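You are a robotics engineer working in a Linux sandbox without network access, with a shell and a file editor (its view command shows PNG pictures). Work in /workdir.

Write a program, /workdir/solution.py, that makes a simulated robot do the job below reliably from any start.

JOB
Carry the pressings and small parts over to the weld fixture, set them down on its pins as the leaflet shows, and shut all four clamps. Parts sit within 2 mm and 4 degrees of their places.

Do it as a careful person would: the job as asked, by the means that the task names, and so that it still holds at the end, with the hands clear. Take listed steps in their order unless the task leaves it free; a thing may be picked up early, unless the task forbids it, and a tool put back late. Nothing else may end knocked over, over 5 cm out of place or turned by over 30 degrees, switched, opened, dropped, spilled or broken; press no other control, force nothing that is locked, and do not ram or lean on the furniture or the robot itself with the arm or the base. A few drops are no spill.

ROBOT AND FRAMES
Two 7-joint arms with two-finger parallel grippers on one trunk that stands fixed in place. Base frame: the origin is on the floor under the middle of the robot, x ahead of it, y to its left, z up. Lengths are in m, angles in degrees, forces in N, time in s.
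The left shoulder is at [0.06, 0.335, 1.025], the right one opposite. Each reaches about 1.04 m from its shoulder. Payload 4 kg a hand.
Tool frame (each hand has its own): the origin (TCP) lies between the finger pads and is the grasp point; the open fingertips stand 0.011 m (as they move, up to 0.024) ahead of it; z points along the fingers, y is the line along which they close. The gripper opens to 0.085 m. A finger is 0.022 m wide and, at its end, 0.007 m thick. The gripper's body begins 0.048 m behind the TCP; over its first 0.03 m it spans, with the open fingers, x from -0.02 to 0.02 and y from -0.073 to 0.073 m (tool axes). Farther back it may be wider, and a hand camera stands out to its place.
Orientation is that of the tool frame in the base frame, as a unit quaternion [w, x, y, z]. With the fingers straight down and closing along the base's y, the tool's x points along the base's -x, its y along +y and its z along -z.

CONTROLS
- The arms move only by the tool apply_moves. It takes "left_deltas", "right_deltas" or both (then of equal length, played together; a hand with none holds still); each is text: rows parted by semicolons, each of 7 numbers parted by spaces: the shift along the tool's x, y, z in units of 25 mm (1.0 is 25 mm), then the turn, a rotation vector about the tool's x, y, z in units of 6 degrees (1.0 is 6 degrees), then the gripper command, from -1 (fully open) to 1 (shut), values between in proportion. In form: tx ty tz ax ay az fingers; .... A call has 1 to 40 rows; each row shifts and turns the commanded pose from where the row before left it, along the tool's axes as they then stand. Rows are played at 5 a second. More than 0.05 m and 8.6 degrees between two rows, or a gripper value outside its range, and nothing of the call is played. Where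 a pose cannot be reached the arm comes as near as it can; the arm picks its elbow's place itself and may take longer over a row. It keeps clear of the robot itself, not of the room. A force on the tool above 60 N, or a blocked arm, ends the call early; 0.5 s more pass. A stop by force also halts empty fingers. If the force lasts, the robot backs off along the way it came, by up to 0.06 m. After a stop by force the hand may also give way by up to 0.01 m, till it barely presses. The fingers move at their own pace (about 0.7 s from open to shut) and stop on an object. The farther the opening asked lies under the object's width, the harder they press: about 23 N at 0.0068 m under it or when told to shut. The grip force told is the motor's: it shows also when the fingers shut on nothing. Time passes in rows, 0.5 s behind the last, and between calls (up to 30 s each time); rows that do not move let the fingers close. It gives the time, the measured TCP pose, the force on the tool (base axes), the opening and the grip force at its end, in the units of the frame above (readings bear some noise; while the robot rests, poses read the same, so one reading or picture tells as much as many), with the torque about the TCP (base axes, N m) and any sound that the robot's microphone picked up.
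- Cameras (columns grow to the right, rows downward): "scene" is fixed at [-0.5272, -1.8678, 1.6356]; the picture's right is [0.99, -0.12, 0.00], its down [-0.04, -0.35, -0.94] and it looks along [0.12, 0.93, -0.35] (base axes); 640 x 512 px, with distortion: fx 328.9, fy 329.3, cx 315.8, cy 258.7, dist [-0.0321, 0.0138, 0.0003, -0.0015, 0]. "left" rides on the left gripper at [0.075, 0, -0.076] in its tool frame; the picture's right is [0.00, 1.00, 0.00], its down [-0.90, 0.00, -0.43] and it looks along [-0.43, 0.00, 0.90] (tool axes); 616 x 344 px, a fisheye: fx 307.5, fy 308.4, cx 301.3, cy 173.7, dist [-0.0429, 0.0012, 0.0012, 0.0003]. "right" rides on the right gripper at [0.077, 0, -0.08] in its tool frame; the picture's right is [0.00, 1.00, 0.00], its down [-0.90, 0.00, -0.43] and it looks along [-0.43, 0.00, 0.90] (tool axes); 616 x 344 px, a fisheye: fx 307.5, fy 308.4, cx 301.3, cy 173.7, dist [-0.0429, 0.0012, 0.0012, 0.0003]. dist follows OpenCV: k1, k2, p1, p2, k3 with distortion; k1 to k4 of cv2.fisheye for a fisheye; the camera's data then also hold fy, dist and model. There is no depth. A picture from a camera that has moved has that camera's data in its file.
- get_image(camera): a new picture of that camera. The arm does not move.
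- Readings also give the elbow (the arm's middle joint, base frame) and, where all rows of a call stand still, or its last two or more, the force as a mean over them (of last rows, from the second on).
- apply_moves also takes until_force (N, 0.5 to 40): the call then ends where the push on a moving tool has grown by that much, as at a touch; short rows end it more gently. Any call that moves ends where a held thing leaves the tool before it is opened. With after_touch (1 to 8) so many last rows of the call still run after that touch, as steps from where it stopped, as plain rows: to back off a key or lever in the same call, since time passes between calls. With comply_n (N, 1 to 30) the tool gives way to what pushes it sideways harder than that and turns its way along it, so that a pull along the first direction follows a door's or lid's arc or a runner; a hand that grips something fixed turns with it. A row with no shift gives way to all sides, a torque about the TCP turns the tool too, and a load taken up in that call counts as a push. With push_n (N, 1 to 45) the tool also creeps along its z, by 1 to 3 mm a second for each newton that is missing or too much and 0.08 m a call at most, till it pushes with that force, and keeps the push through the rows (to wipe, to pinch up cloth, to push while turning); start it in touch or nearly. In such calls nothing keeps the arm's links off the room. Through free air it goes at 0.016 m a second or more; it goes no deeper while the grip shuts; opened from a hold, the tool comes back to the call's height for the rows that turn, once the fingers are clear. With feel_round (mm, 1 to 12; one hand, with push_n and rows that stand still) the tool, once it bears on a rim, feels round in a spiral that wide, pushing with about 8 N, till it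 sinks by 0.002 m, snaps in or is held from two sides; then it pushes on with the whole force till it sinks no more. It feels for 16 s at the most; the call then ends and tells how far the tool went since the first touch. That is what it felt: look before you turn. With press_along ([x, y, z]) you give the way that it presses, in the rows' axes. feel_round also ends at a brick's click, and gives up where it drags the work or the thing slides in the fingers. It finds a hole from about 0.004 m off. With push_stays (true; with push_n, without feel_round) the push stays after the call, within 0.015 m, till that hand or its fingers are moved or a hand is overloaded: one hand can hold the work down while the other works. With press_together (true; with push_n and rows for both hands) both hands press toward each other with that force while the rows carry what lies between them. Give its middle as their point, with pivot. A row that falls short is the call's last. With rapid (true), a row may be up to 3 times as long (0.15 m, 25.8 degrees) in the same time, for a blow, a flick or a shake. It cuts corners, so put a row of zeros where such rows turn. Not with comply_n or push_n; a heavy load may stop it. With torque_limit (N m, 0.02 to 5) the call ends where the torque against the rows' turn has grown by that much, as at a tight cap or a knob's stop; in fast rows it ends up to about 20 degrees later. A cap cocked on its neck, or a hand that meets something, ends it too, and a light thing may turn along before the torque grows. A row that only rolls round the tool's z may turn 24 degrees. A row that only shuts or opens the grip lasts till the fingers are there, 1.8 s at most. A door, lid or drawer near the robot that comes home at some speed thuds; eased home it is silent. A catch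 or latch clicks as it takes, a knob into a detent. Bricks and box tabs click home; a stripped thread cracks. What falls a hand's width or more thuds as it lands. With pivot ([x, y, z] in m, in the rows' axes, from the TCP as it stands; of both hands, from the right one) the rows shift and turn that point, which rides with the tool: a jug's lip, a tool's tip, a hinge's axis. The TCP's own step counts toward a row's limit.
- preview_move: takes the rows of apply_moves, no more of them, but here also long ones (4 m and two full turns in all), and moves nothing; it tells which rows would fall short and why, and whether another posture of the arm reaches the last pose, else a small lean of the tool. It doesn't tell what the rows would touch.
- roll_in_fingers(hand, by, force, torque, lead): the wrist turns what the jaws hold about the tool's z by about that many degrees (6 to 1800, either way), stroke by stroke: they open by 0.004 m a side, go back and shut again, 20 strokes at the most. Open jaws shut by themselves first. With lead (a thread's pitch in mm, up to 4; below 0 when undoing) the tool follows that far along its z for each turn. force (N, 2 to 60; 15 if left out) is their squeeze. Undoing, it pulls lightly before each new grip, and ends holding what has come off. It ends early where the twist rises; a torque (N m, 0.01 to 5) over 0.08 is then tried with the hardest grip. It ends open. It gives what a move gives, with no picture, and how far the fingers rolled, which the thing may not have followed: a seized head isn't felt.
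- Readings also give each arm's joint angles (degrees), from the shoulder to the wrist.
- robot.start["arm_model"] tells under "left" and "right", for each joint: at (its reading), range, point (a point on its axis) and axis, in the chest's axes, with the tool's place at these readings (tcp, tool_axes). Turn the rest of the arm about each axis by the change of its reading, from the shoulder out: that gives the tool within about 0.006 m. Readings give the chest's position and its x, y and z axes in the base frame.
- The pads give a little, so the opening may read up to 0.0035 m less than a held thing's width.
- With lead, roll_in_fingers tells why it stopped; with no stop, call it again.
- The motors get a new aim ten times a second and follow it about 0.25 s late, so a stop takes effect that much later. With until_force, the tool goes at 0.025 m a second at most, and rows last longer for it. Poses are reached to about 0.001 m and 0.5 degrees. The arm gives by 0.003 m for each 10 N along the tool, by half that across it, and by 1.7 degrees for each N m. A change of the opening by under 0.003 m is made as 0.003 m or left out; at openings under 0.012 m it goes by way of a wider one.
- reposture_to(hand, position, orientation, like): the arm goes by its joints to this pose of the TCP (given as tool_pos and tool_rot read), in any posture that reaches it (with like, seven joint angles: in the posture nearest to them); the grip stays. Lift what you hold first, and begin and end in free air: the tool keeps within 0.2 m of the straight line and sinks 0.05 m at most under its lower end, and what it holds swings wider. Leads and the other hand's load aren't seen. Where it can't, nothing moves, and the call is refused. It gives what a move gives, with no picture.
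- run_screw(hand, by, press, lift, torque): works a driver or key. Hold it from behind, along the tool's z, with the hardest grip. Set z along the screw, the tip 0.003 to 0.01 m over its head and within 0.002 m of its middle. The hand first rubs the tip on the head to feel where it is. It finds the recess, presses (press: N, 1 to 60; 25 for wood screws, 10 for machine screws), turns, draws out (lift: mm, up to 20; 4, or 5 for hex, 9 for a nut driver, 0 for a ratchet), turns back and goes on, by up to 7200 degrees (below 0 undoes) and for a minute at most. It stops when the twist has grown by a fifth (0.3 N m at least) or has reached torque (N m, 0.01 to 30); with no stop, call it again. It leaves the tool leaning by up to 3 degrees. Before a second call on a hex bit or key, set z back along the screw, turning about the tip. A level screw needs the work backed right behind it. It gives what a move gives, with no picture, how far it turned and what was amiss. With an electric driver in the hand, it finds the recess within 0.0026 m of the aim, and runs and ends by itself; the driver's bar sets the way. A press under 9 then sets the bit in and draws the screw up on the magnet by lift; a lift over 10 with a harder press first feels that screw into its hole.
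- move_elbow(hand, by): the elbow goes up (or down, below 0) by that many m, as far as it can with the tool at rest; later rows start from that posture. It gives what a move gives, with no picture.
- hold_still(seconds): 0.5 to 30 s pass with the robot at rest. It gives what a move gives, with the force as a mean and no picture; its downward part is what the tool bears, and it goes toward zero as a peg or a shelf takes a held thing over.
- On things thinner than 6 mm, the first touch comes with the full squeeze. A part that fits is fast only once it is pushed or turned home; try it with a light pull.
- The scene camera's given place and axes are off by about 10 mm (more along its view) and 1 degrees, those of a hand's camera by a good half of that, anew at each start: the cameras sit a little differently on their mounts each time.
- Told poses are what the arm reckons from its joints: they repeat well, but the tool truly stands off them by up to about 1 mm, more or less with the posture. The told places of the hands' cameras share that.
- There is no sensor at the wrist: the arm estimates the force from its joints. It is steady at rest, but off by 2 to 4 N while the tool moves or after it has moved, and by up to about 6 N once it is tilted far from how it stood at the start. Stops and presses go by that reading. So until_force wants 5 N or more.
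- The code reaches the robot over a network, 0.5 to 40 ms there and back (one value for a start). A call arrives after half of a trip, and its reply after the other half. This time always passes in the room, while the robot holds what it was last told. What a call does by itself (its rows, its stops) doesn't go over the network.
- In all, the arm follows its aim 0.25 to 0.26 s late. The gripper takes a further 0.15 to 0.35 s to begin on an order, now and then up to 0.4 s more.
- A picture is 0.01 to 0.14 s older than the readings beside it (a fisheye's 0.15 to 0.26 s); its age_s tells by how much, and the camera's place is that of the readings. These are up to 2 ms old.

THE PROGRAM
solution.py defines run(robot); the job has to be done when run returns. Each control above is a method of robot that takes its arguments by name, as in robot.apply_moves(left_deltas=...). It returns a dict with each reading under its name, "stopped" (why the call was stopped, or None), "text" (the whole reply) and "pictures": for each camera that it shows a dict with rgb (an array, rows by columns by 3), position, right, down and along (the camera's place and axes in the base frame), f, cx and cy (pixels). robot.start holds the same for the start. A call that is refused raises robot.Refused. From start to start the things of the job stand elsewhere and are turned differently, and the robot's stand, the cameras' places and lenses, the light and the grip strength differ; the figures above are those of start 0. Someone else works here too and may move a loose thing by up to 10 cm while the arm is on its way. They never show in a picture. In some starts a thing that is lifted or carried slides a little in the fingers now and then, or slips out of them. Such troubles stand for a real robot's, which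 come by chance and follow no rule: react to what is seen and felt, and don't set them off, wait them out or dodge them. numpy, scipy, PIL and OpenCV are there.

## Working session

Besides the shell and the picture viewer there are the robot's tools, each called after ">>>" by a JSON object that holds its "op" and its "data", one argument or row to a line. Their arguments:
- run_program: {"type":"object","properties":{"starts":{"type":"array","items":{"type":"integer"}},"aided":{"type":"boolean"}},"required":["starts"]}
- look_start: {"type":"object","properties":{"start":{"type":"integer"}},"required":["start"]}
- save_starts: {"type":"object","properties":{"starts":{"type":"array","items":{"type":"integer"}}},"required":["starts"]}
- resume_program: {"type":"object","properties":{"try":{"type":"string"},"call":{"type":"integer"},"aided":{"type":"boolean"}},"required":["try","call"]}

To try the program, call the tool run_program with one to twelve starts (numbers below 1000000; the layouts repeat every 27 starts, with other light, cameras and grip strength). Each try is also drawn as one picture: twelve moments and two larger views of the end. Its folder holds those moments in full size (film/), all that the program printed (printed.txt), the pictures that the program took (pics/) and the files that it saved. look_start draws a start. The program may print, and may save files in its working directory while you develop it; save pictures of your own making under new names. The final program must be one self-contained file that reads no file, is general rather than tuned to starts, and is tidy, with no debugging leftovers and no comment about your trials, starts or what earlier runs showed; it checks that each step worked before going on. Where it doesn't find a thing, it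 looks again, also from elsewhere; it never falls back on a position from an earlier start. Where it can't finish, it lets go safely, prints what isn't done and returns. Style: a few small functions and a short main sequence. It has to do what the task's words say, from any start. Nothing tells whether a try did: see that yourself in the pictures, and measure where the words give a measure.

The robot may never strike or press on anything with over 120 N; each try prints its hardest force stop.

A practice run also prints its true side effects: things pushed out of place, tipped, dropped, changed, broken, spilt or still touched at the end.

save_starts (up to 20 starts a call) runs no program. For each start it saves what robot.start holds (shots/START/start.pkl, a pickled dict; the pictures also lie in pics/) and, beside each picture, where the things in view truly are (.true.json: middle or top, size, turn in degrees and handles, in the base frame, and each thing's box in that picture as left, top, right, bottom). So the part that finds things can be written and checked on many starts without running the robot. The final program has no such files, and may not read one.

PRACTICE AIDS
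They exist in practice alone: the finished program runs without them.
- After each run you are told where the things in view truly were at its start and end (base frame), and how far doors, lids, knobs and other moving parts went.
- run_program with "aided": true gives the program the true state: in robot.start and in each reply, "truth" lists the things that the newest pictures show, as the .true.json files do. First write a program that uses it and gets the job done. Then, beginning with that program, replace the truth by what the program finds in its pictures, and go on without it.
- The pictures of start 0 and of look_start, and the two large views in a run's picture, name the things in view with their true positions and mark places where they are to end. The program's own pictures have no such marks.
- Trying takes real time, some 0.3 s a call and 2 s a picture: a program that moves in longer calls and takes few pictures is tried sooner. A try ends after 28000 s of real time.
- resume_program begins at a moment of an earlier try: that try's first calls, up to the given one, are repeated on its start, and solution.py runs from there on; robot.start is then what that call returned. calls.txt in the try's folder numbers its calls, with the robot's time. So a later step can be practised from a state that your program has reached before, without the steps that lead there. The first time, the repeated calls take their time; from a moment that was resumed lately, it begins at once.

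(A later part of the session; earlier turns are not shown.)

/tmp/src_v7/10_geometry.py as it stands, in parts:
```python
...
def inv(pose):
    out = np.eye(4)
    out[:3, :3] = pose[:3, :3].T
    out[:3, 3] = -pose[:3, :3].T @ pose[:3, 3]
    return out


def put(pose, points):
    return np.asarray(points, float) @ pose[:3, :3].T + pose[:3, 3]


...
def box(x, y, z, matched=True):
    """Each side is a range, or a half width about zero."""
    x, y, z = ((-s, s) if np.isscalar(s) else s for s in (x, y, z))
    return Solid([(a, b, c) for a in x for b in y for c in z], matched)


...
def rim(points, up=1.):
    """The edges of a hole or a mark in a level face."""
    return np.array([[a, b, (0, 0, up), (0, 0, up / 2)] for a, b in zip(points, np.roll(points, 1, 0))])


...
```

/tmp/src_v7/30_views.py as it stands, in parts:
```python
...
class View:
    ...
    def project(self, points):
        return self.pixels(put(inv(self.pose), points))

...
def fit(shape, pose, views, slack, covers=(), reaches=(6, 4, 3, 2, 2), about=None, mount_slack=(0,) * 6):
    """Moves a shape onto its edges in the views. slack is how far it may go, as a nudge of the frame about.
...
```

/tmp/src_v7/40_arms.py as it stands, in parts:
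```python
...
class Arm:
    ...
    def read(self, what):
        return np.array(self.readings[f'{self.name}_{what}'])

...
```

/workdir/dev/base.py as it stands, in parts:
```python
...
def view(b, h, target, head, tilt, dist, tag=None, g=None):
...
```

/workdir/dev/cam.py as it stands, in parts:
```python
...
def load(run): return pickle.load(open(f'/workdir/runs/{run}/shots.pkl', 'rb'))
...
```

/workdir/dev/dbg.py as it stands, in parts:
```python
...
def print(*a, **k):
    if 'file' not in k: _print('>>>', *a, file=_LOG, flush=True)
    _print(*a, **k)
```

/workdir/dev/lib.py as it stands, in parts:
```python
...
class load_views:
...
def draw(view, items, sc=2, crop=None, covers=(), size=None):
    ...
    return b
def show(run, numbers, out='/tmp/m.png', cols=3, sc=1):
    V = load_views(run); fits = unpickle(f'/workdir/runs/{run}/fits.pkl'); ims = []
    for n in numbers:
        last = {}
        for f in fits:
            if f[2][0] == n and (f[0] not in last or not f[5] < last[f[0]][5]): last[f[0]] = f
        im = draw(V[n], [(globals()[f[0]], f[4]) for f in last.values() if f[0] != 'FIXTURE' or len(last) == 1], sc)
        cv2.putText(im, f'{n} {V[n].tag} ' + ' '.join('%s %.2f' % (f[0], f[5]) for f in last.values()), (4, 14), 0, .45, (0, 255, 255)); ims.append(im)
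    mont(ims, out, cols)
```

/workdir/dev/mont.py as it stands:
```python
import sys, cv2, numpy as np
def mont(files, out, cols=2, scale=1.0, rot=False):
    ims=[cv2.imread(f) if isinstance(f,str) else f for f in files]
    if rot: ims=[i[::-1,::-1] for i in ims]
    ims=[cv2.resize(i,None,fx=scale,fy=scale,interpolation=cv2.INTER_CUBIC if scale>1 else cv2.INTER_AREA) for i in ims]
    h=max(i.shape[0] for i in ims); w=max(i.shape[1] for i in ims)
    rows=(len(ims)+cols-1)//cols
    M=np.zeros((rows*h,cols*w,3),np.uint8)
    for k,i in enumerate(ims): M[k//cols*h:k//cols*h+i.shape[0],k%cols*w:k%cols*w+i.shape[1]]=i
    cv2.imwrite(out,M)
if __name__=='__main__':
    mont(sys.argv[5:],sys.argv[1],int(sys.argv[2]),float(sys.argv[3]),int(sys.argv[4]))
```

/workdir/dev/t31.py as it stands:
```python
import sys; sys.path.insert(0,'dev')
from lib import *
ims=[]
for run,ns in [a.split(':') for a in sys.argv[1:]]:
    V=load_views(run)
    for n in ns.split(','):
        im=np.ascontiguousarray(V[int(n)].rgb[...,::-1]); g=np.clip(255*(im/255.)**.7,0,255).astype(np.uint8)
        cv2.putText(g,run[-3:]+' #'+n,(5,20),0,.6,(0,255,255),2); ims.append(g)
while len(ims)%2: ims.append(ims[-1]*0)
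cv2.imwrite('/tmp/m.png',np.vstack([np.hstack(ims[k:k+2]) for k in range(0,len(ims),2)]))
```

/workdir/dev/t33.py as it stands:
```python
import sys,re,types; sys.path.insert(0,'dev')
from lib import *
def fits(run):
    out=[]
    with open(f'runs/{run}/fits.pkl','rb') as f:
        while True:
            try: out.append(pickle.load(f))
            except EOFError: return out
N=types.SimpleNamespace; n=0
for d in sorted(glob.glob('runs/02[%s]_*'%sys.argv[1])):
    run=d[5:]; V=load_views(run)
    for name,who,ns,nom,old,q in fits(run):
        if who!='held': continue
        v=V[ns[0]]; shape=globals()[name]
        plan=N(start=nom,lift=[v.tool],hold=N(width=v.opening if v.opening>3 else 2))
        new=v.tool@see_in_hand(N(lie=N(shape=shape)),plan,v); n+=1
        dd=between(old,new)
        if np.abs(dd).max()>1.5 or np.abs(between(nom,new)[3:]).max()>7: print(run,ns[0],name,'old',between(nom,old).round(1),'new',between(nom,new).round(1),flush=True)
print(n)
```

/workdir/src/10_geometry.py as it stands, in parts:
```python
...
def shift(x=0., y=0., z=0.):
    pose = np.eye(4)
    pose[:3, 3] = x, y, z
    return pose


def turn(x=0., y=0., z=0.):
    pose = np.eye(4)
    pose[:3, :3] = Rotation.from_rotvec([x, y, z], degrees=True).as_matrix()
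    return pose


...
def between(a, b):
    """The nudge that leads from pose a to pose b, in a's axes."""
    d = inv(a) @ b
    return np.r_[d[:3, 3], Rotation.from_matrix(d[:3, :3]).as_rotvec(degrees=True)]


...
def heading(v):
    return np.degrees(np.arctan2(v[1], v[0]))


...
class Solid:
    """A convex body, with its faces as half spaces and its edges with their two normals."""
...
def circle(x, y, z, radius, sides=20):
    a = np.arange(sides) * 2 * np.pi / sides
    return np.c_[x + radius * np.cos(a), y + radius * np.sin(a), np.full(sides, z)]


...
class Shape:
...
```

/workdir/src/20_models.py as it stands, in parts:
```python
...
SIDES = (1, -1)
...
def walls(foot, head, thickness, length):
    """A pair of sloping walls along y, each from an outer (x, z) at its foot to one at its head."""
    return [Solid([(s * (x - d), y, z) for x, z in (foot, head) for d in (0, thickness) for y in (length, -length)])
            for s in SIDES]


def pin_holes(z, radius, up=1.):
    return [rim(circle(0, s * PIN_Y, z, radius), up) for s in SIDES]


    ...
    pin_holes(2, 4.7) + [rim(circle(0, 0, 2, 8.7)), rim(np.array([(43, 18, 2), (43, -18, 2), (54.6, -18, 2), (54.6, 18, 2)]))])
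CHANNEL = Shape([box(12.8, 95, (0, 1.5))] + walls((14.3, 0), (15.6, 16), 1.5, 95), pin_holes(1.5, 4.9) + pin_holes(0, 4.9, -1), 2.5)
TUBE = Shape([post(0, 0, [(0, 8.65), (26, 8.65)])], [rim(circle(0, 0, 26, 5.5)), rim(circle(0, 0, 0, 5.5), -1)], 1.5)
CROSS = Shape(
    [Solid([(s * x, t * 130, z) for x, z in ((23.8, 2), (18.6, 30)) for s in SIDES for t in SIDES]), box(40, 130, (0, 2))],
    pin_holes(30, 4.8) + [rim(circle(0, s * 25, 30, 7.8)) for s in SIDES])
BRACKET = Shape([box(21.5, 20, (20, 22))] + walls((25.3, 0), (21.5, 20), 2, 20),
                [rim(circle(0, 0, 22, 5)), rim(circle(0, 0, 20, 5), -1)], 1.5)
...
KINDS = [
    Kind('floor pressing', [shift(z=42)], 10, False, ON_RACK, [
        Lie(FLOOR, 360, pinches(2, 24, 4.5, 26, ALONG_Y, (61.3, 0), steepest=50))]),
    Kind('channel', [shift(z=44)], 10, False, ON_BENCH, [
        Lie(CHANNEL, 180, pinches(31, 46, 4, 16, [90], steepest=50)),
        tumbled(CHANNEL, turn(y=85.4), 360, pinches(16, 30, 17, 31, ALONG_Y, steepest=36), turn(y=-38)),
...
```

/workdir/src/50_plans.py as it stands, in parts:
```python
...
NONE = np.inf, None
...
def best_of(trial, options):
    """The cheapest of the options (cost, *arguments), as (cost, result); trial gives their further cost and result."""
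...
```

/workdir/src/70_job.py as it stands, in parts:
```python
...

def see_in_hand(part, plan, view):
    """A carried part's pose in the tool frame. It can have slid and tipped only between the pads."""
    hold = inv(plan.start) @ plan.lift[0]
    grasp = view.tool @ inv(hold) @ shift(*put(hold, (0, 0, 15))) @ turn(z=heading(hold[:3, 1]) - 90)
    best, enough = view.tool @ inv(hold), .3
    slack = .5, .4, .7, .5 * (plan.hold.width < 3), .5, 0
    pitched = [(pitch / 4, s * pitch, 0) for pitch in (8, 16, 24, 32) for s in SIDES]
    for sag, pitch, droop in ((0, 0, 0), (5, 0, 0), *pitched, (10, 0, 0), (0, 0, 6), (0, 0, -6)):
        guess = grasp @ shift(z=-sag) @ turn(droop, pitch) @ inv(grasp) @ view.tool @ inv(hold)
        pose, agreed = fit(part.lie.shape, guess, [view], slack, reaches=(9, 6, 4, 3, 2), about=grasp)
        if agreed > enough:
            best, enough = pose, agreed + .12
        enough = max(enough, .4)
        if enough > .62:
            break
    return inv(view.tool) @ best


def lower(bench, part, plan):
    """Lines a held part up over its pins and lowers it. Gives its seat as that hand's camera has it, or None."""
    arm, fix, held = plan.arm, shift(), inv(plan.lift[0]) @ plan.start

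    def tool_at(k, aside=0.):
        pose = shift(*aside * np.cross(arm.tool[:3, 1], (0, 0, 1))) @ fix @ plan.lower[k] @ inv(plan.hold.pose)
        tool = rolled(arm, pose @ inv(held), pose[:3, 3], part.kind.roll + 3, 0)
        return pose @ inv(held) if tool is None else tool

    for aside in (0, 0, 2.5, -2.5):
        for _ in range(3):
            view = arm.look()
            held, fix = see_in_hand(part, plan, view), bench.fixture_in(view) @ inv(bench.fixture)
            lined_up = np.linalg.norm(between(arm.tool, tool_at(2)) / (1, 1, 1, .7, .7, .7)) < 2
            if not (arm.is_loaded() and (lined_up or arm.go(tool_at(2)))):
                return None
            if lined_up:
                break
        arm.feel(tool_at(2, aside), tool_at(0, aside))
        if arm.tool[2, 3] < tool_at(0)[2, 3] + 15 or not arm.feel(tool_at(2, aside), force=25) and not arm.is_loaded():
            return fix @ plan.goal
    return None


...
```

```bash
cd /workdir; python3 - <<'EOF'
s=open('src/70_job.py').read()
a=s.index('def see_in_hand'); b=s.index('def lower(')
s=s[:a]+'''def see_in_hand(part, plan, view):
    """A carried part's pose in the tool frame. It can have slid and tipped only between the pads."""
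    hold, shape, thin = inv(plan.start) @ plan.lift[0], part.lie.shape, plan.hold.width < 3
    planned = view.tool @ inv(hold)
    grasp = planned @ shift(*put(hold, (0, 0, 15))) @ turn(z=heading(hold[:3, 1]) - 90)

    def trial(slide):
        pose, agreed = fit(shape, grasp @ slide @ inv(grasp) @ planned, [view], (.5, .4, .7, .5 * thin, shape.size / 100, 0),
                           reaches=(9, 6, 4, 3, 2), about=grasp)
        return (max(0, 7 - 10 * agreed), pose) if agreed > .25 else NONE

    slides = [(0, shift()), (1, shift(z=-5)), (1.5, shift(z=-10))] + [(1, turn(x=s * 6)) for s in SIDES if thin]
    slides += [(1 + 8 * pitch / shape.size, shift(z=-pitch / 4) @ turn(y=s * pitch)) for pitch in (8, 16, 24, 32) for s in SIDES]
    pose = best_of(trial, slides)[1]
    return inv(view.tool) @ (planned if pose is None else pose)


'''+s[b:]
open('src/70_job.py','w').write(s)
s=open('dev/t33.py').read()
s=s[:s.index('        dd=between')]+'''        rows.append((run,ns[0],name,between(nom,old),between(nom,new)))
pickle.dump(rows,open('/tmp/cmp%s.pkl'%sys.argv[1],'wb'))
'''
open('dev/t33.py','w').write(s.replace("n=0\n","n=0; rows=[]\n"))
EOF
cat > dev/t35.py <<'EOF'
import pickle,numpy as np
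np.set_printoptions(precision=1,suppress=True,linewidth=200)
rows=pickle.load(open('/tmp/cmp45.pkl','rb'))+pickle.load(open('/tmp/cmp67.pkl','rb'))
rows=[r for r in rows if r[0][-3:]!='204']
for name in ('FLOOR','CHANNEL','TUBE','CROSS','BRACKET','NUT'):
    R=[r for r in rows if r[2]==name]
    print(name,'rms old',np.sqrt(np.mean([r[3]**2 for r in R],0)),'new',np.sqrt(np.mean([r[4]**2 for r in R],0)),'mean new',np.mean([r[4] for r in R],0))
for r in rows:
    if np.abs(r[4][3:]).max()>(6.5 if r[2]=='FLOOR' else 4) or np.abs(r[4][:2]).max()>2.5 and r[2]!='FLOOR': print(r[0][-3:],*r[1:])
EOF
(python3 dev/t33.py 45 & python3 dev/t33.py 67; wait); python3 dev/t35.py
```

```text
FLOOR rms old [1.2 1.2 3.1 1.  1.4 0. ] new [1.2 1.2 2.7 0.6 1.7 0. ] mean new [ 0.9 -0.9 -1.6  0.3 -1.1  0. ]
CHANNEL rms old [1.3 0.8 1.8 1.  3.8 0. ] new [0.6 0.9 2.8 1.6 0.  0. ] mean new [ 0.   0.2 -1.4 -0.1  0.   0. ]
TUBE rms old [0.8 0.3 0.3 0.  1.2 0. ] new [1.3 0.3 0.6 0.  2.3 0. ] mean new [ 0.3  0.1 -0.2  0.  -0.1  0. ]
CROSS rms old [0.6 1.  2.2 2.5 0.  0. ] new [0.6 1.4 2.4 4.7 0.  0. ] mean new [ 0.2 -0.1 -0.6 -1.5  0.  -0. ]
BRACKET rms old [0.7 0.9 1.4 1.6 1.1 0. ] new [0.6 0.7 1.4 0.7 0.7 0. ] mean new [ 0.   0.1 -0.3 -0.2 -0.3  0. ]
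NUT rms old [0.5 0.4 0.6 0.4 0.3 0. ] new [0.5 0.4 0.7 0.  0.1 0. ] mean new [ 0.2  0.1 -0.   0.  -0.   0. ]
163 24 CHANNEL [-0.6  0.6 -0.4 -0.1 -0.   0. ] [  0.4   2.7 -11.3   3.1  -0.    0. ]
166 26 CHANNEL [-0.1 -2.1  3.2 -6.7  0.  -0. ] [-0.2 -2.6  1.8 -5.   0.  -0. ]
173 48 CROSS [-0. -0.  0. -0. -0. -0.] [ -0.5  -5.4  -2.7 -19.9   0.    0. ]
173 49 CROSS [ 0.  0.  0.  0. -0. -0.] [ -0.3  -6.2  -3.6 -22.2   0.    0. ]
181 39 CROSS [ 0.6 -1.2 -3.3 -2.4  0.  -0. ] [ 0.4 -2.2 -1.8 -5.8  0.  -0. ]
181 40 CROSS [ 0.3 -0.7 -3.3 -2.2  0.  -0. ] [ 0.1 -1.7 -1.8 -5.7  0.  -0. ]
182 47 CROSS [  0.3  -4.8  -2.5 -17.    0.    0. ] [  0.3  -4.5  -5.4 -14.6   0.    0. ]
182 48 CROSS [-0. -0. -0.  0.  0.  0.] [  0.3  -5.6  -4.7 -19.6   0.    0. ]
182 49 CROSS [  0.2  -6.4  -1.1 -17.5   0.    0. ] [  0.2  -6.3  -5.  -21.3   0.    0. ]
188 47 BRACKET [ 2.9  1.3  0.7 -0.3 -6.   0. ] [ 0.9 -2.9 -1.2 -7.8  0.  -0. ]
190 30 TUBE [-0.  0. -0.  0. -0.  0.] [ 16.7  -0.5  -2.4   0.  -32.1  -0. ]
191 49 CROSS [-0.4 -1.6 -4.6 -9.2  0.   0. ] [-0.7 -2.1 -5.8 -9.5  0.   0. ]
191 50 CROSS [ 0.  0.  0. -0. -0. -0.] [ -0.1  -1.8  -4.7 -10.8   0.   -0. ]
191 51 CROSS [-0.4 -0.4 -3.3 -0.9  0.  -0. ] [ -0.1  -2.3  -4.5 -12.    0.    0. ]
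192 29 CHANNEL [-0.4  0.3 -0.5 -0.9  0.   0. ] [ 0.4 -0.6 -3.9 -4.5 -0.  -0. ]
195 24 CHANNEL [-2.8 -0.4  1.3 -0.5  6.  -0. ] [ -0.9   2.5 -10.4   4.   -0.   -0. ]
```

```bash
cd /workdir; python3 - <<'EOF'
s=open('src/70_job.py').read()
s=s.replace("if agreed > .25 else NONE\n","if agreed > .25 else (5, planned)\n").replace('''    pose = best_of(trial, slides)[1]
    return inv(view.tool) @ (planned if pose is None else pose)
''','''    return inv(view.tool) @ best_of(trial, slides)[1]
''')
open('src/70_job.py','w').write(s)
import sys; sys.path.insert(0,'dev')
from lib import *
rows=pickle.load(open('/tmp/inhand45.pkl','rb'))+pickle.load(open('/tmp/inhand67.pkl','rb'))
ims=[]
for run,n,name,nom,res in rows:
    if (run[-3:],n) in (('163',24),('195',24),('171',25),('207',33)) and name=='CHANNEL':
        v=load_views(run)[n]; c=put(nom,(0,0,8)); c2=c+ (v.pose[:3,3]-c)*0
        a=draw(v,[(CHANNEL,res[0][1])],sc=2.2)[:750,480:860]; b=draw(v,[],sc=2.2)[:750,480:860]
        ims+= [b] if len(ims)>3 else [a,b]
cv2.imwrite('/tmp/m.png',np.hstack(ims[:4]))
EOF
```

```text
(no output)
```

View /tmp/m.png

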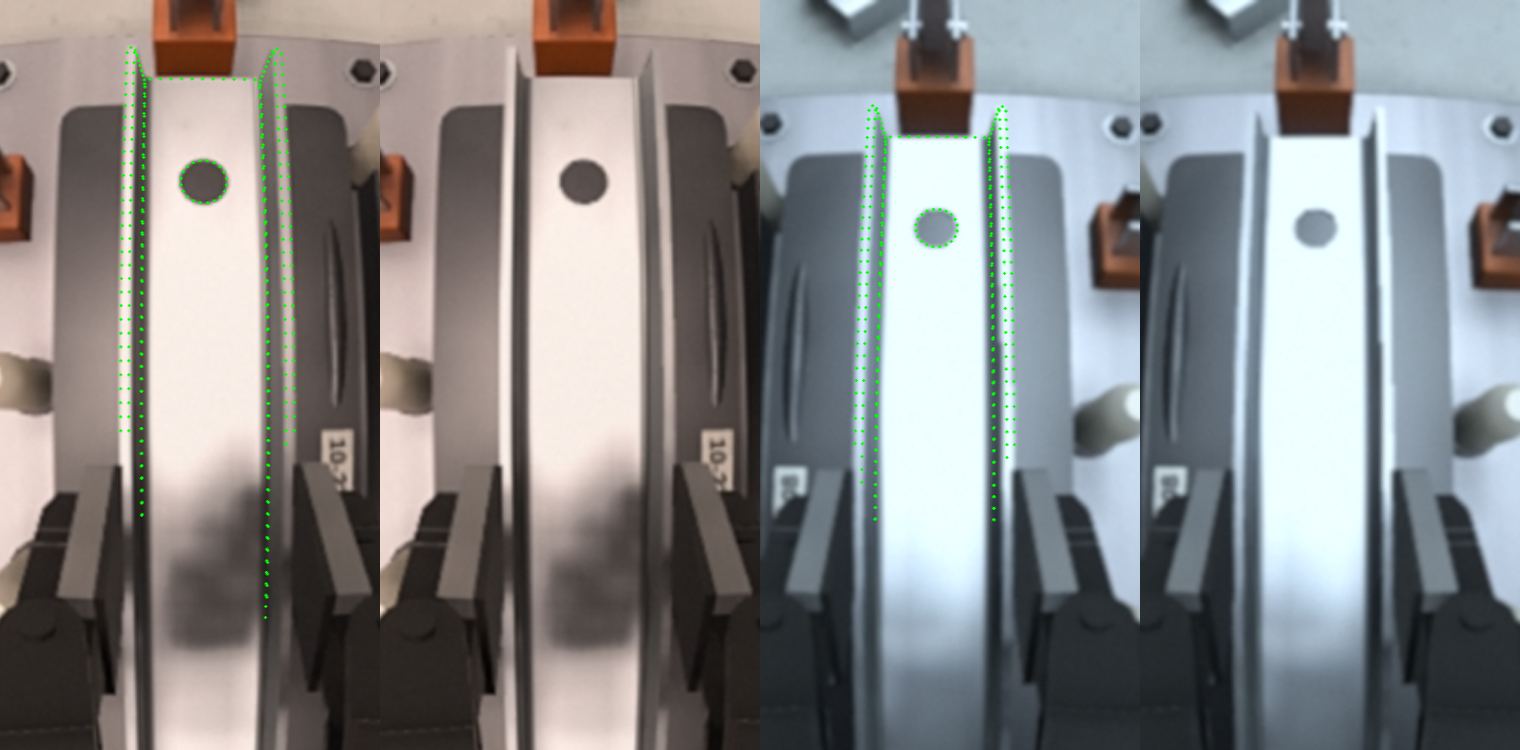

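```bash
cd /workdir; cat > dev/t36.py <<'EOF'
import sys; sys.path.insert(0,'dev')
from lib import *
def fits(run):
    out=[]
    with open(f'runs/{run}/fits.pkl','rb') as f:
        while True:
            try: out.append(pickle.load(f))
            except EOFError: return out
data={'held':[],'refit<measure':[],'refit<let_go':[]}
for d in sorted(glob.glob('runs/02[4-7]_*'))[::2]:
    run=d[5:]; V=load_views(run); seen=set()
    for name,who,ns,a,b,q in fits(run):
        if name=='CHANNEL' and who in data and ns[0] not in seen: seen.add(ns[0]); data[who].append((V[ns[0]],a if who=='held' else b))
def ev(w,head,th,fz=0):
    S=Shape([box(w,95,(0,1.5))]+walls((w+th,fz),(head,16),th,95),pin_holes(1.5,4.9)+pin_holes(0,4.9,-1),2.5)
    out=[]
    for k,L in data.items():
        r=[fit(S,p,[v],(.5,.5,.7,.5,0,0) if k=='held' else (2,2,0,0,0,2)) for v,p in L]
        out.append('%s %.2f/%.2f'%(k[-7:],np.nanmean([x[1] for x in r]),np.nanpercentile([x[1] for x in r],10)))
    print(w,head,th,fz,*out,flush=True)
for a in eval(sys.argv[1]): ev(*a)
EOF
(python3 dev/t36.py "[(w,15.6,1.5) for w in (12.8,12,11.6,11.3,11,10.6)]" & python3 dev/t36.py "[(11.3,h,t) for h in (15.3,15.9) for t in (1.5,1.9)]+[(11.3,15.6,1.9)]"; wait)
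```

```text
12.8 15.6 1.5 0 held 0.44/0.34 measure 0.64/0.49 <let_go 0.61/0.52
11.3 15.3 1.5 0 held 0.79/0.72 measure 0.81/0.66 <let_go 0.75/0.71
12 15.6 1.5 0 held 0.61/0.50 measure 0.66/0.53 <let_go 0.57/0.49
11.3 15.3 1.9 0 held 0.87/0.78 measure 0.82/0.65 <let_go 0.77/0.74
11.6 15.6 1.5 0 held 0.71/0.58 measure 0.77/0.64 <let_go 0.72/0.62
11.3 15.9 1.5 0 held 0.64/0.52 measure 0.71/0.61 <let_go 0.70/0.65
11.3 15.6 1.5 0 held 0.73/0.65 measure 0.77/0.63 <let_go 0.73/0.69
11 15.6 1.5 0 held 0.62/0.50 measure 0.73/0.56 <let_go 0.70/0.62
11.3 15.9 1.9 0 held 0.69/0.60 measure 0.78/0.65 <let_go 0.73/0.68
10.6 15.6 1.5 0 held 0.46/0.39 measure 0.61/0.34 <let_go 0.57/0.51
11.3 15.6 1.9 0 held 0.84/0.72 measure 0.83/0.67 <let_go 0.77/0.72
```

```bash
cd /workdir; cat > dev/t37.py <<'EOF'
import sys; sys.path.insert(0,'dev')
from lib import *
def fits(run):
    out=[]
    with open(f'runs/{run}/fits.pkl','rb') as f:
        while True:
            try: out.append(pickle.load(f))
            except EOFError: return out
M={'CHANNEL':(dict(w=11.3,head=15.4,th=2.,h=16,fl=1.5,L=95,r=4.9),lambda w,head,th,h,fl,L,r:Shape([box(w,L,(0,fl))]+walls((w+th,0),(head,h),th,L),pin_holes(fl,r)+pin_holes(0,r,-1),2.5)),
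'BRACKET':(dict(top=21.5,L=20,foot=25.3,head=21.5,th=2,h=22,hz=20,r=5),lambda top,L,foot,head,th,h,hz,r:Shape([box(top,L,(h-2,h))]+walls((foot,0),(head,hz),th,L),[rim(circle(0,0,h,r)),rim(circle(0,0,h-2,r),-1)],1.5)),
'CROSS':(dict(foot=23.8,head=18.6,h=30,L=130,fl=40,r=4.8,R=7.8),lambda foot,head,h,L,fl,r,R:Shape([Solid([(s*x,t*L,z) for x,z in ((foot,2),(head,h)) for s in SIDES for t in SIDES]),box(fl,L,(0,2))],pin_holes(h,r)+[rim(circle(0,s*25,h,R)) for s in SIDES])),
}
for NAME in sys.argv[1:]:
    data={'held':[],'refit<measure':[],'refit<let_go':[]}
    for d in sorted(glob.glob('runs/02[4-7]_*'))[::3]:
        run=d[5:]; V=load_views(run); seen=set(); n={k:0 for k in data}
        for name,who,ns,a,b,q in fits(run):
            if name==NAME and who in data and ns[0] not in seen and n[who]<2 and q>.3: seen.add(ns[0]); n[who]+=1; data[who].append((V[ns[0]],a if who=='held' else b))
    P,make=M[NAME]
    def ev(P):
        S=make(**P); return np.array([np.nanmean([fit(S,p,[v],(.5,.5,.7,.5,0,0) if k=='held' else (2,2,0,0,0,2),reaches=(5,3,2))[1] for v,p in L]) for k,L in data.items()])
    best=ev(P); print(NAME,P,best,flush=True)
    for step in (.6,.3):
        for k in P:
            for s in (1,-1):
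                moved=False
                while True:
                    Q=dict(P); Q[k]=round(Q[k]+s*step,2); e=ev(Q)
                    if e.mean()>best.mean()+.002: P,best,moved=Q,e,True
                    else: break
                if moved: break
        print(NAME,P,best,flush=True)
EOF
(timeout 560 python3 dev/t37.py CHANNEL CROSS & timeout 560 python3 dev/t37.py BRACKET; wait)
```

```text
CHANNEL {'w': 11.3, 'head': 15.4, 'th': 2.0, 'h': 16, 'fl': 1.5, 'L': 95, 'r': 4.9} [0.84 0.83 0.78]
BRACKET {'top': 21.5, 'L': 20, 'foot': 25.3, 'head': 21.5, 'th': 2, 'h': 22, 'hz': 20, 'r': 5} [0.52 0.71 0.66]
CHANNEL {'w': 11.3, 'head': 15.4, 'th': 2.0, 'h': 16, 'fl': 2.1, 'L': 95, 'r': 4.9} [0.84 0.84 0.77]
BRACKET {'top': 21.5, 'L': 20, 'foot': 25.9, 'head': 21.5, 'th': 2, 'h': 21.4, 'hz': 20, 'r': 5} [0.55 0.73 0.7 ]
BRACKET {'top': 21.5, 'L': 20, 'foot': 25.9, 'head': 21.5, 'th': 2, 'h': 21.4, 'hz': 20, 'r': 5.3} [0.57 0.73 0.71]
CHANNEL {'w': 11.3, 'head': 15.4, 'th': 2.0, 'h': 16, 'fl': 2.1, 'L': 95, 'r': 4.9} [0.84 0.84 0.77]
CROSS {'foot': 23.8, 'head': 18.6, 'h': 30, 'L': 130, 'fl': 40, 'r': 4.8, 'R': 7.8} [0.53 0.52 0.41]
CROSS {'foot': 24.4, 'head': 19.8, 'h': 30.6, 'L': 130, 'fl': 40, 'r': 4.8, 'R': 7.8} [0.56 0.69 0.45]
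CROSS {'foot': 24.7, 'head': 19.8, 'h': 30.6, 'L': 130, 'fl': 40, 'r': 5.1, 'R': 7.8} [0.59 0.69 0.47]
```

```bash
cd /workdir; python3 - <<'EOF'
import sys; sys.path.insert(0,'dev')
from lib import *
for t in json.load(open(glob.glob('shots/0/pics/*left.true.json')[0]))['things']+json.load(open(glob.glob('shots/0/pics/*right.true.json')[0]))['things']: print(t['name'],t.get('size'),end='; ')
def fits(run):
    out=[]
    with open(f'runs/{run}/fits.pkl','rb') as f:
        while True:
            try: out.append(pickle.load(f))
            except EOFError: return out
A=[];B=[]
for run,who_,k in (('027_start203','held',0),('025_start184','refit<measure',1),('027_start200','refit<let_go',0),('027_start199','refit<measure',1)):
    V=load_views(run); name,who,ns,a,b,q=[f for f in fits(run) if f[0]=='BRACKET' and f[1]==who_][k if who_!='refit<measure' else -1]
    v=V[ns[0]]; p=fit(BRACKET,a if who=='held' else b,[v],(.5,.5,.7,0,0,0))[0]; c=put(p,(0,0,11)); half=np.ptp(v.project(put(p,BRACKET.corners)),axis=0).max()*.6
    A.append(cv2.resize(draw(v,[(BRACKET,p)],sc=190/half,crop=(c,half)),(380,380))); B.append(cv2.resize(draw(v,[],sc=190/half,crop=(c,half)),(380,380)))
cv2.imwrite('/tmp/m.png',np.vstack([np.hstack(A),np.hstack(B)]))
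EOF
```

```text
black floor pressing [0.28, 0.112, 0.026]; silver reinforcement channel [0.19, 0.031, 0.016]; black cross member [0.26, 0.08, 0.03]; gold crush tube [0.018, 0.017, 0.026]; silver seat bracket [0.04, 0.051, 0.022]; coppered weld nut [0.026, 0.025, 0.013]; gold crush tube [0.018, 0.017, 0.026]; silver seat bracket [0.04, 0.051, 0.022]; coppered weld nut [0.026, 0.025, 0.013]; left front clamp lever None; left end clamp lever None; right front clamp lever None; right end clamp lever None; black floor pressing [0.28, 0.112, 0.026]; silver reinforcement channel [0.19, 0.031, 0.016]; black cross member [0.26, 0.08, 0.03]; gold crush tube [0.018, 0.017, 0.026]; silver seat bracket [0.04, 0.051, 0.022]; coppered weld nut [0.026, 0.025, 0.013]; gold crush tube [0.018, 0.017, 0.026]; silver seat bracket [0.04, 0.051, 0.022]; coppered weld nut [0.026, 0.025, 0.013]; left front clamp lever None; left end clamp lever None; right front clamp lever None; right end clamp lever None; 
```

View /tmp/m.png

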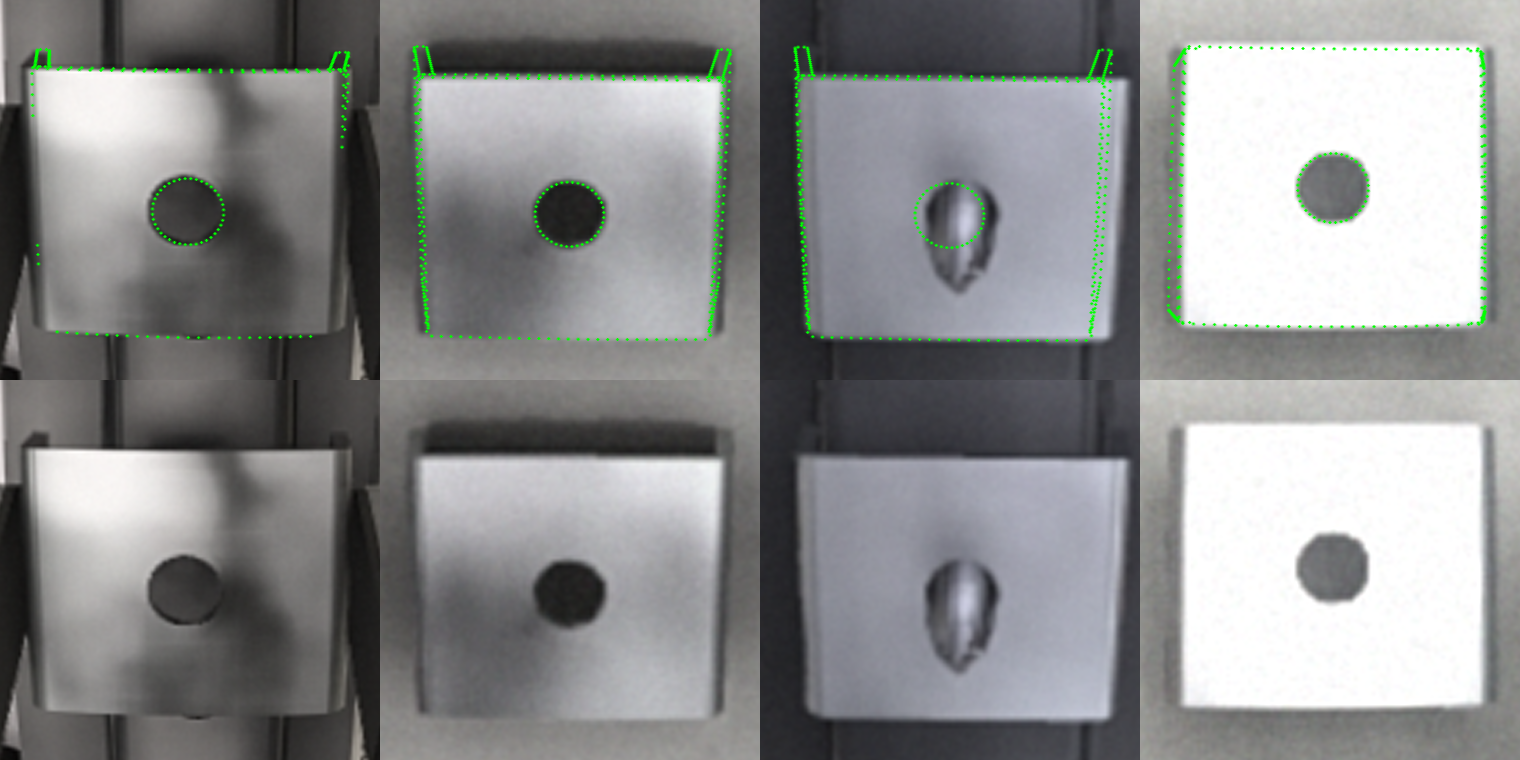

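```bash
cd /workdir; python3 - <<'EOF'
s=open('dev/t37.py').read()
a=s.index("M={"); b=s.index("for NAME")
s=s[:a]+'''def ridge(profile,L): return Solid([(s*x,t*L,z) for x,z in profile for s in SIDES for t in SIDES])
M={'BRACKET':(dict(top=20.5,sh=23,hz=19.5,foot=25.5,th=2,L=20,r=5.2),lambda top,sh,hz,foot,th,L,r:Shape([ridge(((top,22),(sh,hz)),L)]+walls((foot,0),(sh,hz),th,L),[rim(circle(0,0,22,r)),rim(circle(0,0,20,r),-1)],1.5)),
'CROSS':(dict(foot=24.5,head=19.6,fl=40,r=5.,R=7.8,fz=2.,L=130),lambda foot,head,fl,r,R,fz,L:Shape([ridge(((foot,fz),(head,30)),L),box(fl,L,(0,fz))],pin_holes(30,r)+[rim(circle(0,s*25,30,R)) for s in SIDES])),
'CROSS2':(dict(foot=24.5,top=17.5,head=20.2,hz=27.5,r=5.),lambda foot,top,head,hz,r:Shape([ridge(((foot,2),(head,hz),(top,30)),130),box(40,130,(0,2))],pin_holes(30,r)+[rim(circle(0,s*25,30,7.8)) for s in SIDES])),
}
'''+s[b:].replace("name==NAME and","name==NAME.rstrip('2') and").replace("(.6,.3)","(.6,.3,.3)")
open('dev/t37.py','w').write(s)
EOF
(timeout 560 python3 dev/t37.py CROSS CROSS2 & timeout 560 python3 dev/t37.py BRACKET; wait)
```

```text
CROSS {'foot': 24.5, 'head': 19.6, 'fl': 40, 'r': 5.0, 'R': 7.8, 'fz': 2.0, 'L': 130} [0.59 0.68 0.47]
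BRACKET {'top': 20.5, 'sh': 23, 'hz': 19.5, 'foot': 25.5, 'th': 2, 'L': 20, 'r': 5.2} [0.66 0.62 0.78]
CROSS {'foot': 24.5, 'head': 19.6, 'fl': 40, 'r': 5.0, 'R': 7.8, 'fz': 2.0, 'L': 130} [0.59 0.68 0.47]
BRACKET {'top': 19.9, 'sh': 23, 'hz': 20.7, 'foot': 25.5, 'th': 2, 'L': 20, 'r': 5.2} [0.68 0.61 0.8 ]
CROSS {'foot': 24.5, 'head': 19.6, 'fl': 40, 'r': 5.0, 'R': 7.8, 'fz': 2.0, 'L': 130} [0.59 0.68 0.47]
BRACKET {'top': 19.9, 'sh': 23, 'hz': 20.7, 'foot': 25.5, 'th': 2.3, 'L': 20, 'r': 5.2} [0.69 0.61 0.8 ]
CROSS {'foot': 24.5, 'head': 19.6, 'fl': 40, 'r': 5.0, 'R': 7.8, 'fz': 2.0, 'L': 130} [0.59 0.68 0.47]
CROSS2 {'foot': 24.5, 'top': 17.5, 'head': 20.2, 'hz': 27.5, 'r': 5.0} [0.61 0.81 0.45]
BRACKET {'top': 19.9, 'sh': 23, 'hz': 20.7, 'foot': 25.5, 'th': 2.3, 'L': 20, 'r': 5.2} [0.69 0.61 0.8 ]
CROSS2 {'foot': 24.5, 'top': 17.5, 'head': 20.2, 'hz': 27.5, 'r': 5.0} [0.61 0.81 0.45]
CROSS2 {'foot': 24.8, 'top': 17.5, 'head': 20.2, 'hz': 27.5, 'r': 5.0} [0.62 0.8  0.47]
CROSS2 {'foot': 24.8, 'top': 17.5, 'head': 20.2, 'hz': 27.5, 'r': 5.0} [0.62 0.8  0.47]
```

```bash
cd /workdir; python3 - <<'EOF'
s=open('dev/t37.py').read()
s=s.replace("M={'BRACKET'","""M={'BRACKET2':(dict(top=21.2,sh=23,hz=20,foot=25.5,th=2),lambda top,sh,hz,foot,th:Shape([box(top,20,(20,22))]+walls((foot,0),(sh,hz),th,20),[rim(circle(0,0,22,5.2)),rim(circle(0,0,20,5.2),-1)],1.5)),
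'BRACKET22':(dict(top=21.2,sh=23,hz=19.8,foot=25.5,th=2),lambda top,sh,hz,foot,th:Shape([ridge(((top,22),(sh,hz)),20)]+walls((foot,0),(sh,hz),th,20),[rim(circle(0,0,22,5.2)),rim(circle(0,0,20,5.2),-1)],1.5)),
'BRACKET'""")
open('dev/t37.py','w').write(s)
EOF
(timeout 560 python3 dev/t37.py BRACKET2 & timeout 560 python3 dev/t37.py BRACKET22; wait)
```

```text
BRACKET2 {'top': 21.2, 'sh': 23, 'hz': 20, 'foot': 25.5, 'th': 2} [0.61 0.61 0.71]
BRACKET22 {'top': 21.2, 'sh': 23, 'hz': 19.8, 'foot': 25.5, 'th': 2} [0.62 0.57 0.7 ]
BRACKET22 {'top': 20.6, 'sh': 23, 'hz': 20.4, 'foot': 25.5, 'th': 2} [0.68 0.62 0.8 ]
BRACKET2 {'top': 21.2, 'sh': 23.6, 'hz': 20, 'foot': 26.1, 'th': 2.6} [0.67 0.64 0.72]
BRACKET22 {'top': 20.6, 'sh': 23, 'hz': 20.4, 'foot': 25.5, 'th': 2} [0.68 0.62 0.8 ]
BRACKET2 {'top': 21.2, 'sh': 23.6, 'hz': 20, 'foot': 26.1, 'th': 2.3} [0.67 0.64 0.73]
BRACKET22 {'top': 20.6, 'sh': 23, 'hz': 20.4, 'foot': 25.5, 'th': 2} [0.68 0.62 0.8 ]
BRACKET2 {'top': 21.2, 'sh': 23.6, 'hz': 20, 'foot': 25.8, 'th': 2.3} [0.67 0.65 0.74]
```

```bash
cd /workdir; python3 - <<'EOF'
def sub(f,a,b):
    s=open(f).read(); assert s.count(a)==1,(f,a,s.count(a)); open(f,'w').write(s.replace(a,b))
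sub('src/20_models.py',"CHANNEL = Shape([box(12.8, 95, (0, 1.5))] + walls((14.3, 0), (15.6, 16), 1.5, 95), pin_holes(1.5, 4.9) + pin_holes(0, 4.9, -1), 2.5)",
"CHANNEL = Shape([box(11.3, 95, (0, 2))] + walls((13.3, 0), (15.4, 16), 2, 95), pin_holes(2, 4.9) + pin_holes(0, 4.9, -1), 2.5)")
sub('src/20_models.py',"((23.8, 2), (18.6, 30))","((24.5, 2), (19.6, 30))")
sub('src/20_models.py',"pin_holes(30, 4.8)","pin_holes(30, 5)")
EOF
(python3 dev/t33.py 45 & python3 dev/t33.py 67; wait); python3 dev/t35.py; grep -l "CHANNEL[12] 0" runs/*/trace.txt | head; grep -h "SOUGHT channel" runs/*/trace.txt | cut -c1-100 | awk '{print $6}' | sort | uniq -c
```

```text
FLOOR rms old [1.2 1.2 3.1 1.  1.4 0. ] new [1.2 1.2 2.7 0.6 1.7 0. ] mean new [ 0.9 -0.9 -1.6  0.3 -1.1  0. ]
CHANNEL rms old [1.3 0.8 1.8 1.  3.8 0. ] new [0.6 0.6 0.6 0.9 0.  0. ] mean new [-0.1 -0.2  0.3 -0.4  0.   0. ]
TUBE rms old [0.8 0.3 0.3 0.  1.2 0. ] new [0.5 0.3 0.6 0.  0.1 0. ] mean new [ 0.2  0.1 -0.2 -0.   0.   0. ]
CROSS rms old [0.6 1.  2.2 2.5 0.  0. ] new [0.6 1.5 2.4 4.9 0.  0. ] mean new [ 0.  -0.3 -0.6 -1.8  0.  -0. ]
BRACKET rms old [0.7 0.9 1.4 1.6 1.1 0. ] new [0.6 0.7 1.4 0.4 0.7 0. ] mean new [ 0.   0.1 -0.2 -0.1 -0.3  0. ]
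NUT rms old [0.5 0.4 0.6 0.4 0.3 0. ] new [0.5 0.4 0.7 0.  0.1 0. ] mean new [ 0.2  0.1 -0.   0.  -0.   0. ]
166 26 CHANNEL [-0.1 -2.1  3.2 -6.7  0.  -0. ] [-1.5 -1.7  0.2 -4.4  0.  -0. ]
166 27 CHANNEL [-0.  -1.8  3.  -6.6  0.  -0. ] [-1.4 -1.7 -0.  -5.3  0.  -0. ]
173 48 CROSS [-0. -0.  0. -0. -0. -0.] [ -0.7  -5.4  -2.4 -20.1   0.    0. ]
173 49 CROSS [ 0.  0.  0.  0. -0. -0.] [ -0.4  -6.7  -2.3 -24.    0.    0. ]
181 39 CROSS [ 0.6 -1.2 -3.3 -2.4  0.  -0. ] [ 0.4 -2.4 -1.9 -6.   0.  -0. ]
181 40 CROSS [ 0.3 -0.7 -3.3 -2.2  0.  -0. ] [ 0.2 -2.  -2.  -6.   0.  -0. ]
182 47 CROSS [  0.3  -4.8  -2.5 -17.    0.    0. ] [ -0.1  -4.8  -5.4 -15.2   0.    0. ]
182 48 CROSS [-0. -0. -0.  0.  0.  0.] [  0.   -6.   -1.8 -21.4   0.    0. ]
182 49 CROSS [  0.2  -6.4  -1.1 -17.5   0.    0. ] [ -0.1  -6.4  -3.5 -22.    0.   -0. ]
191 49 CROSS [-0.4 -1.6 -4.6 -9.2  0.   0. ] [-0.7 -1.9 -5.6 -9.5  0.   0. ]
191 50 CROSS [ 0.  0.  0. -0. -0. -0.] [ -0.3  -2.1  -3.6 -11.9   0.   -0. ]
191 51 CROSS [-0.4 -0.4 -3.3 -0.9  0.  -0. ] [ -0.4  -2.6  -4.4 -12.6   0.   -0. ]
runs/015_start17/trace.txt
runs/015_start4/trace.txt
runs/015_start8/trace.txt
runs/016_start10/trace.txt
runs/016_start16/trace.txt
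runs/016_start21/trace.txt
runs/016_start22/trace.txt
runs/016_start23/trace.txt
runs/016_start25/trace.txt
runs/016_start26/trace.txt
     34 CHANNEL
      7 CHANNEL1
     12 CHANNEL2
```

```bash
cd /workdir; cat > dev/t38.py <<'EOF'
import sys; sys.path.insert(0,'dev')
from lib import *
def fits(run):
    out=[]
    with open(f'runs/{run}/fits.pkl','rb') as f:
        while True:
            try: out.append(pickle.load(f))
            except Exception: return out
for k in (1,2):
  res=[]
  for d in sorted(glob.glob('runs/01[5-9]_*')):
    run=d[5:]
    if not os.path.exists(d+'/fits.pkl'): continue
    L=[f for f in fits(run) if f[0]=='CHANNEL%d'%k and f[1]=='refit<measure' and f[5]>.3]
    if L:
        V=load_views(run); name,who,ns,a,b,q=L[0]; p,q2=fit(KINDS[1].lies[k].shape,b,[V[ns[0]]],(4,4,0,0,0,5)); res.append((round(q,2),round(q2,2),round(np.linalg.norm(between(b,p)[:2]),1)))
  print(k,res)
EOF
python3 dev/t38.py; grep -E "look #|SEEK|match " runs/027_start198/trace.txt | awk '/SEEK cross/{f=1} f' | head -12 | cut -c1-120; python3 dev/t31.py 027_start198:40,41 027_start208:40,41
```

```text
1 [(0.69, 0.72, np.float64(0.1)), (0.48, 0.35, np.float64(0.0)), (0.66, 0.63, np.float64(0.3))]
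2 []
[267.6  545] SEEK cross member
[272.3  556] look #40 right look_at<seek 
[277.4  565] look #41 right look_at<seek 
[304.5  616] look #42 left look_at<seek 
[307.5  622] look #43 left look_at<seek 
[310.7  630] look #44 left look_at<seek 
[313.9  635] look #45 left look_at<seek 
[327.5  655] look #46 right look_at<seek 
[330.8  662] look #47 right look_at<seek 
[333.8  669] look #48 right look_at<seek 
[336.9  677] look #49 right look_at<seek 
[339.9  683] look #50 right look_at<seek 
```

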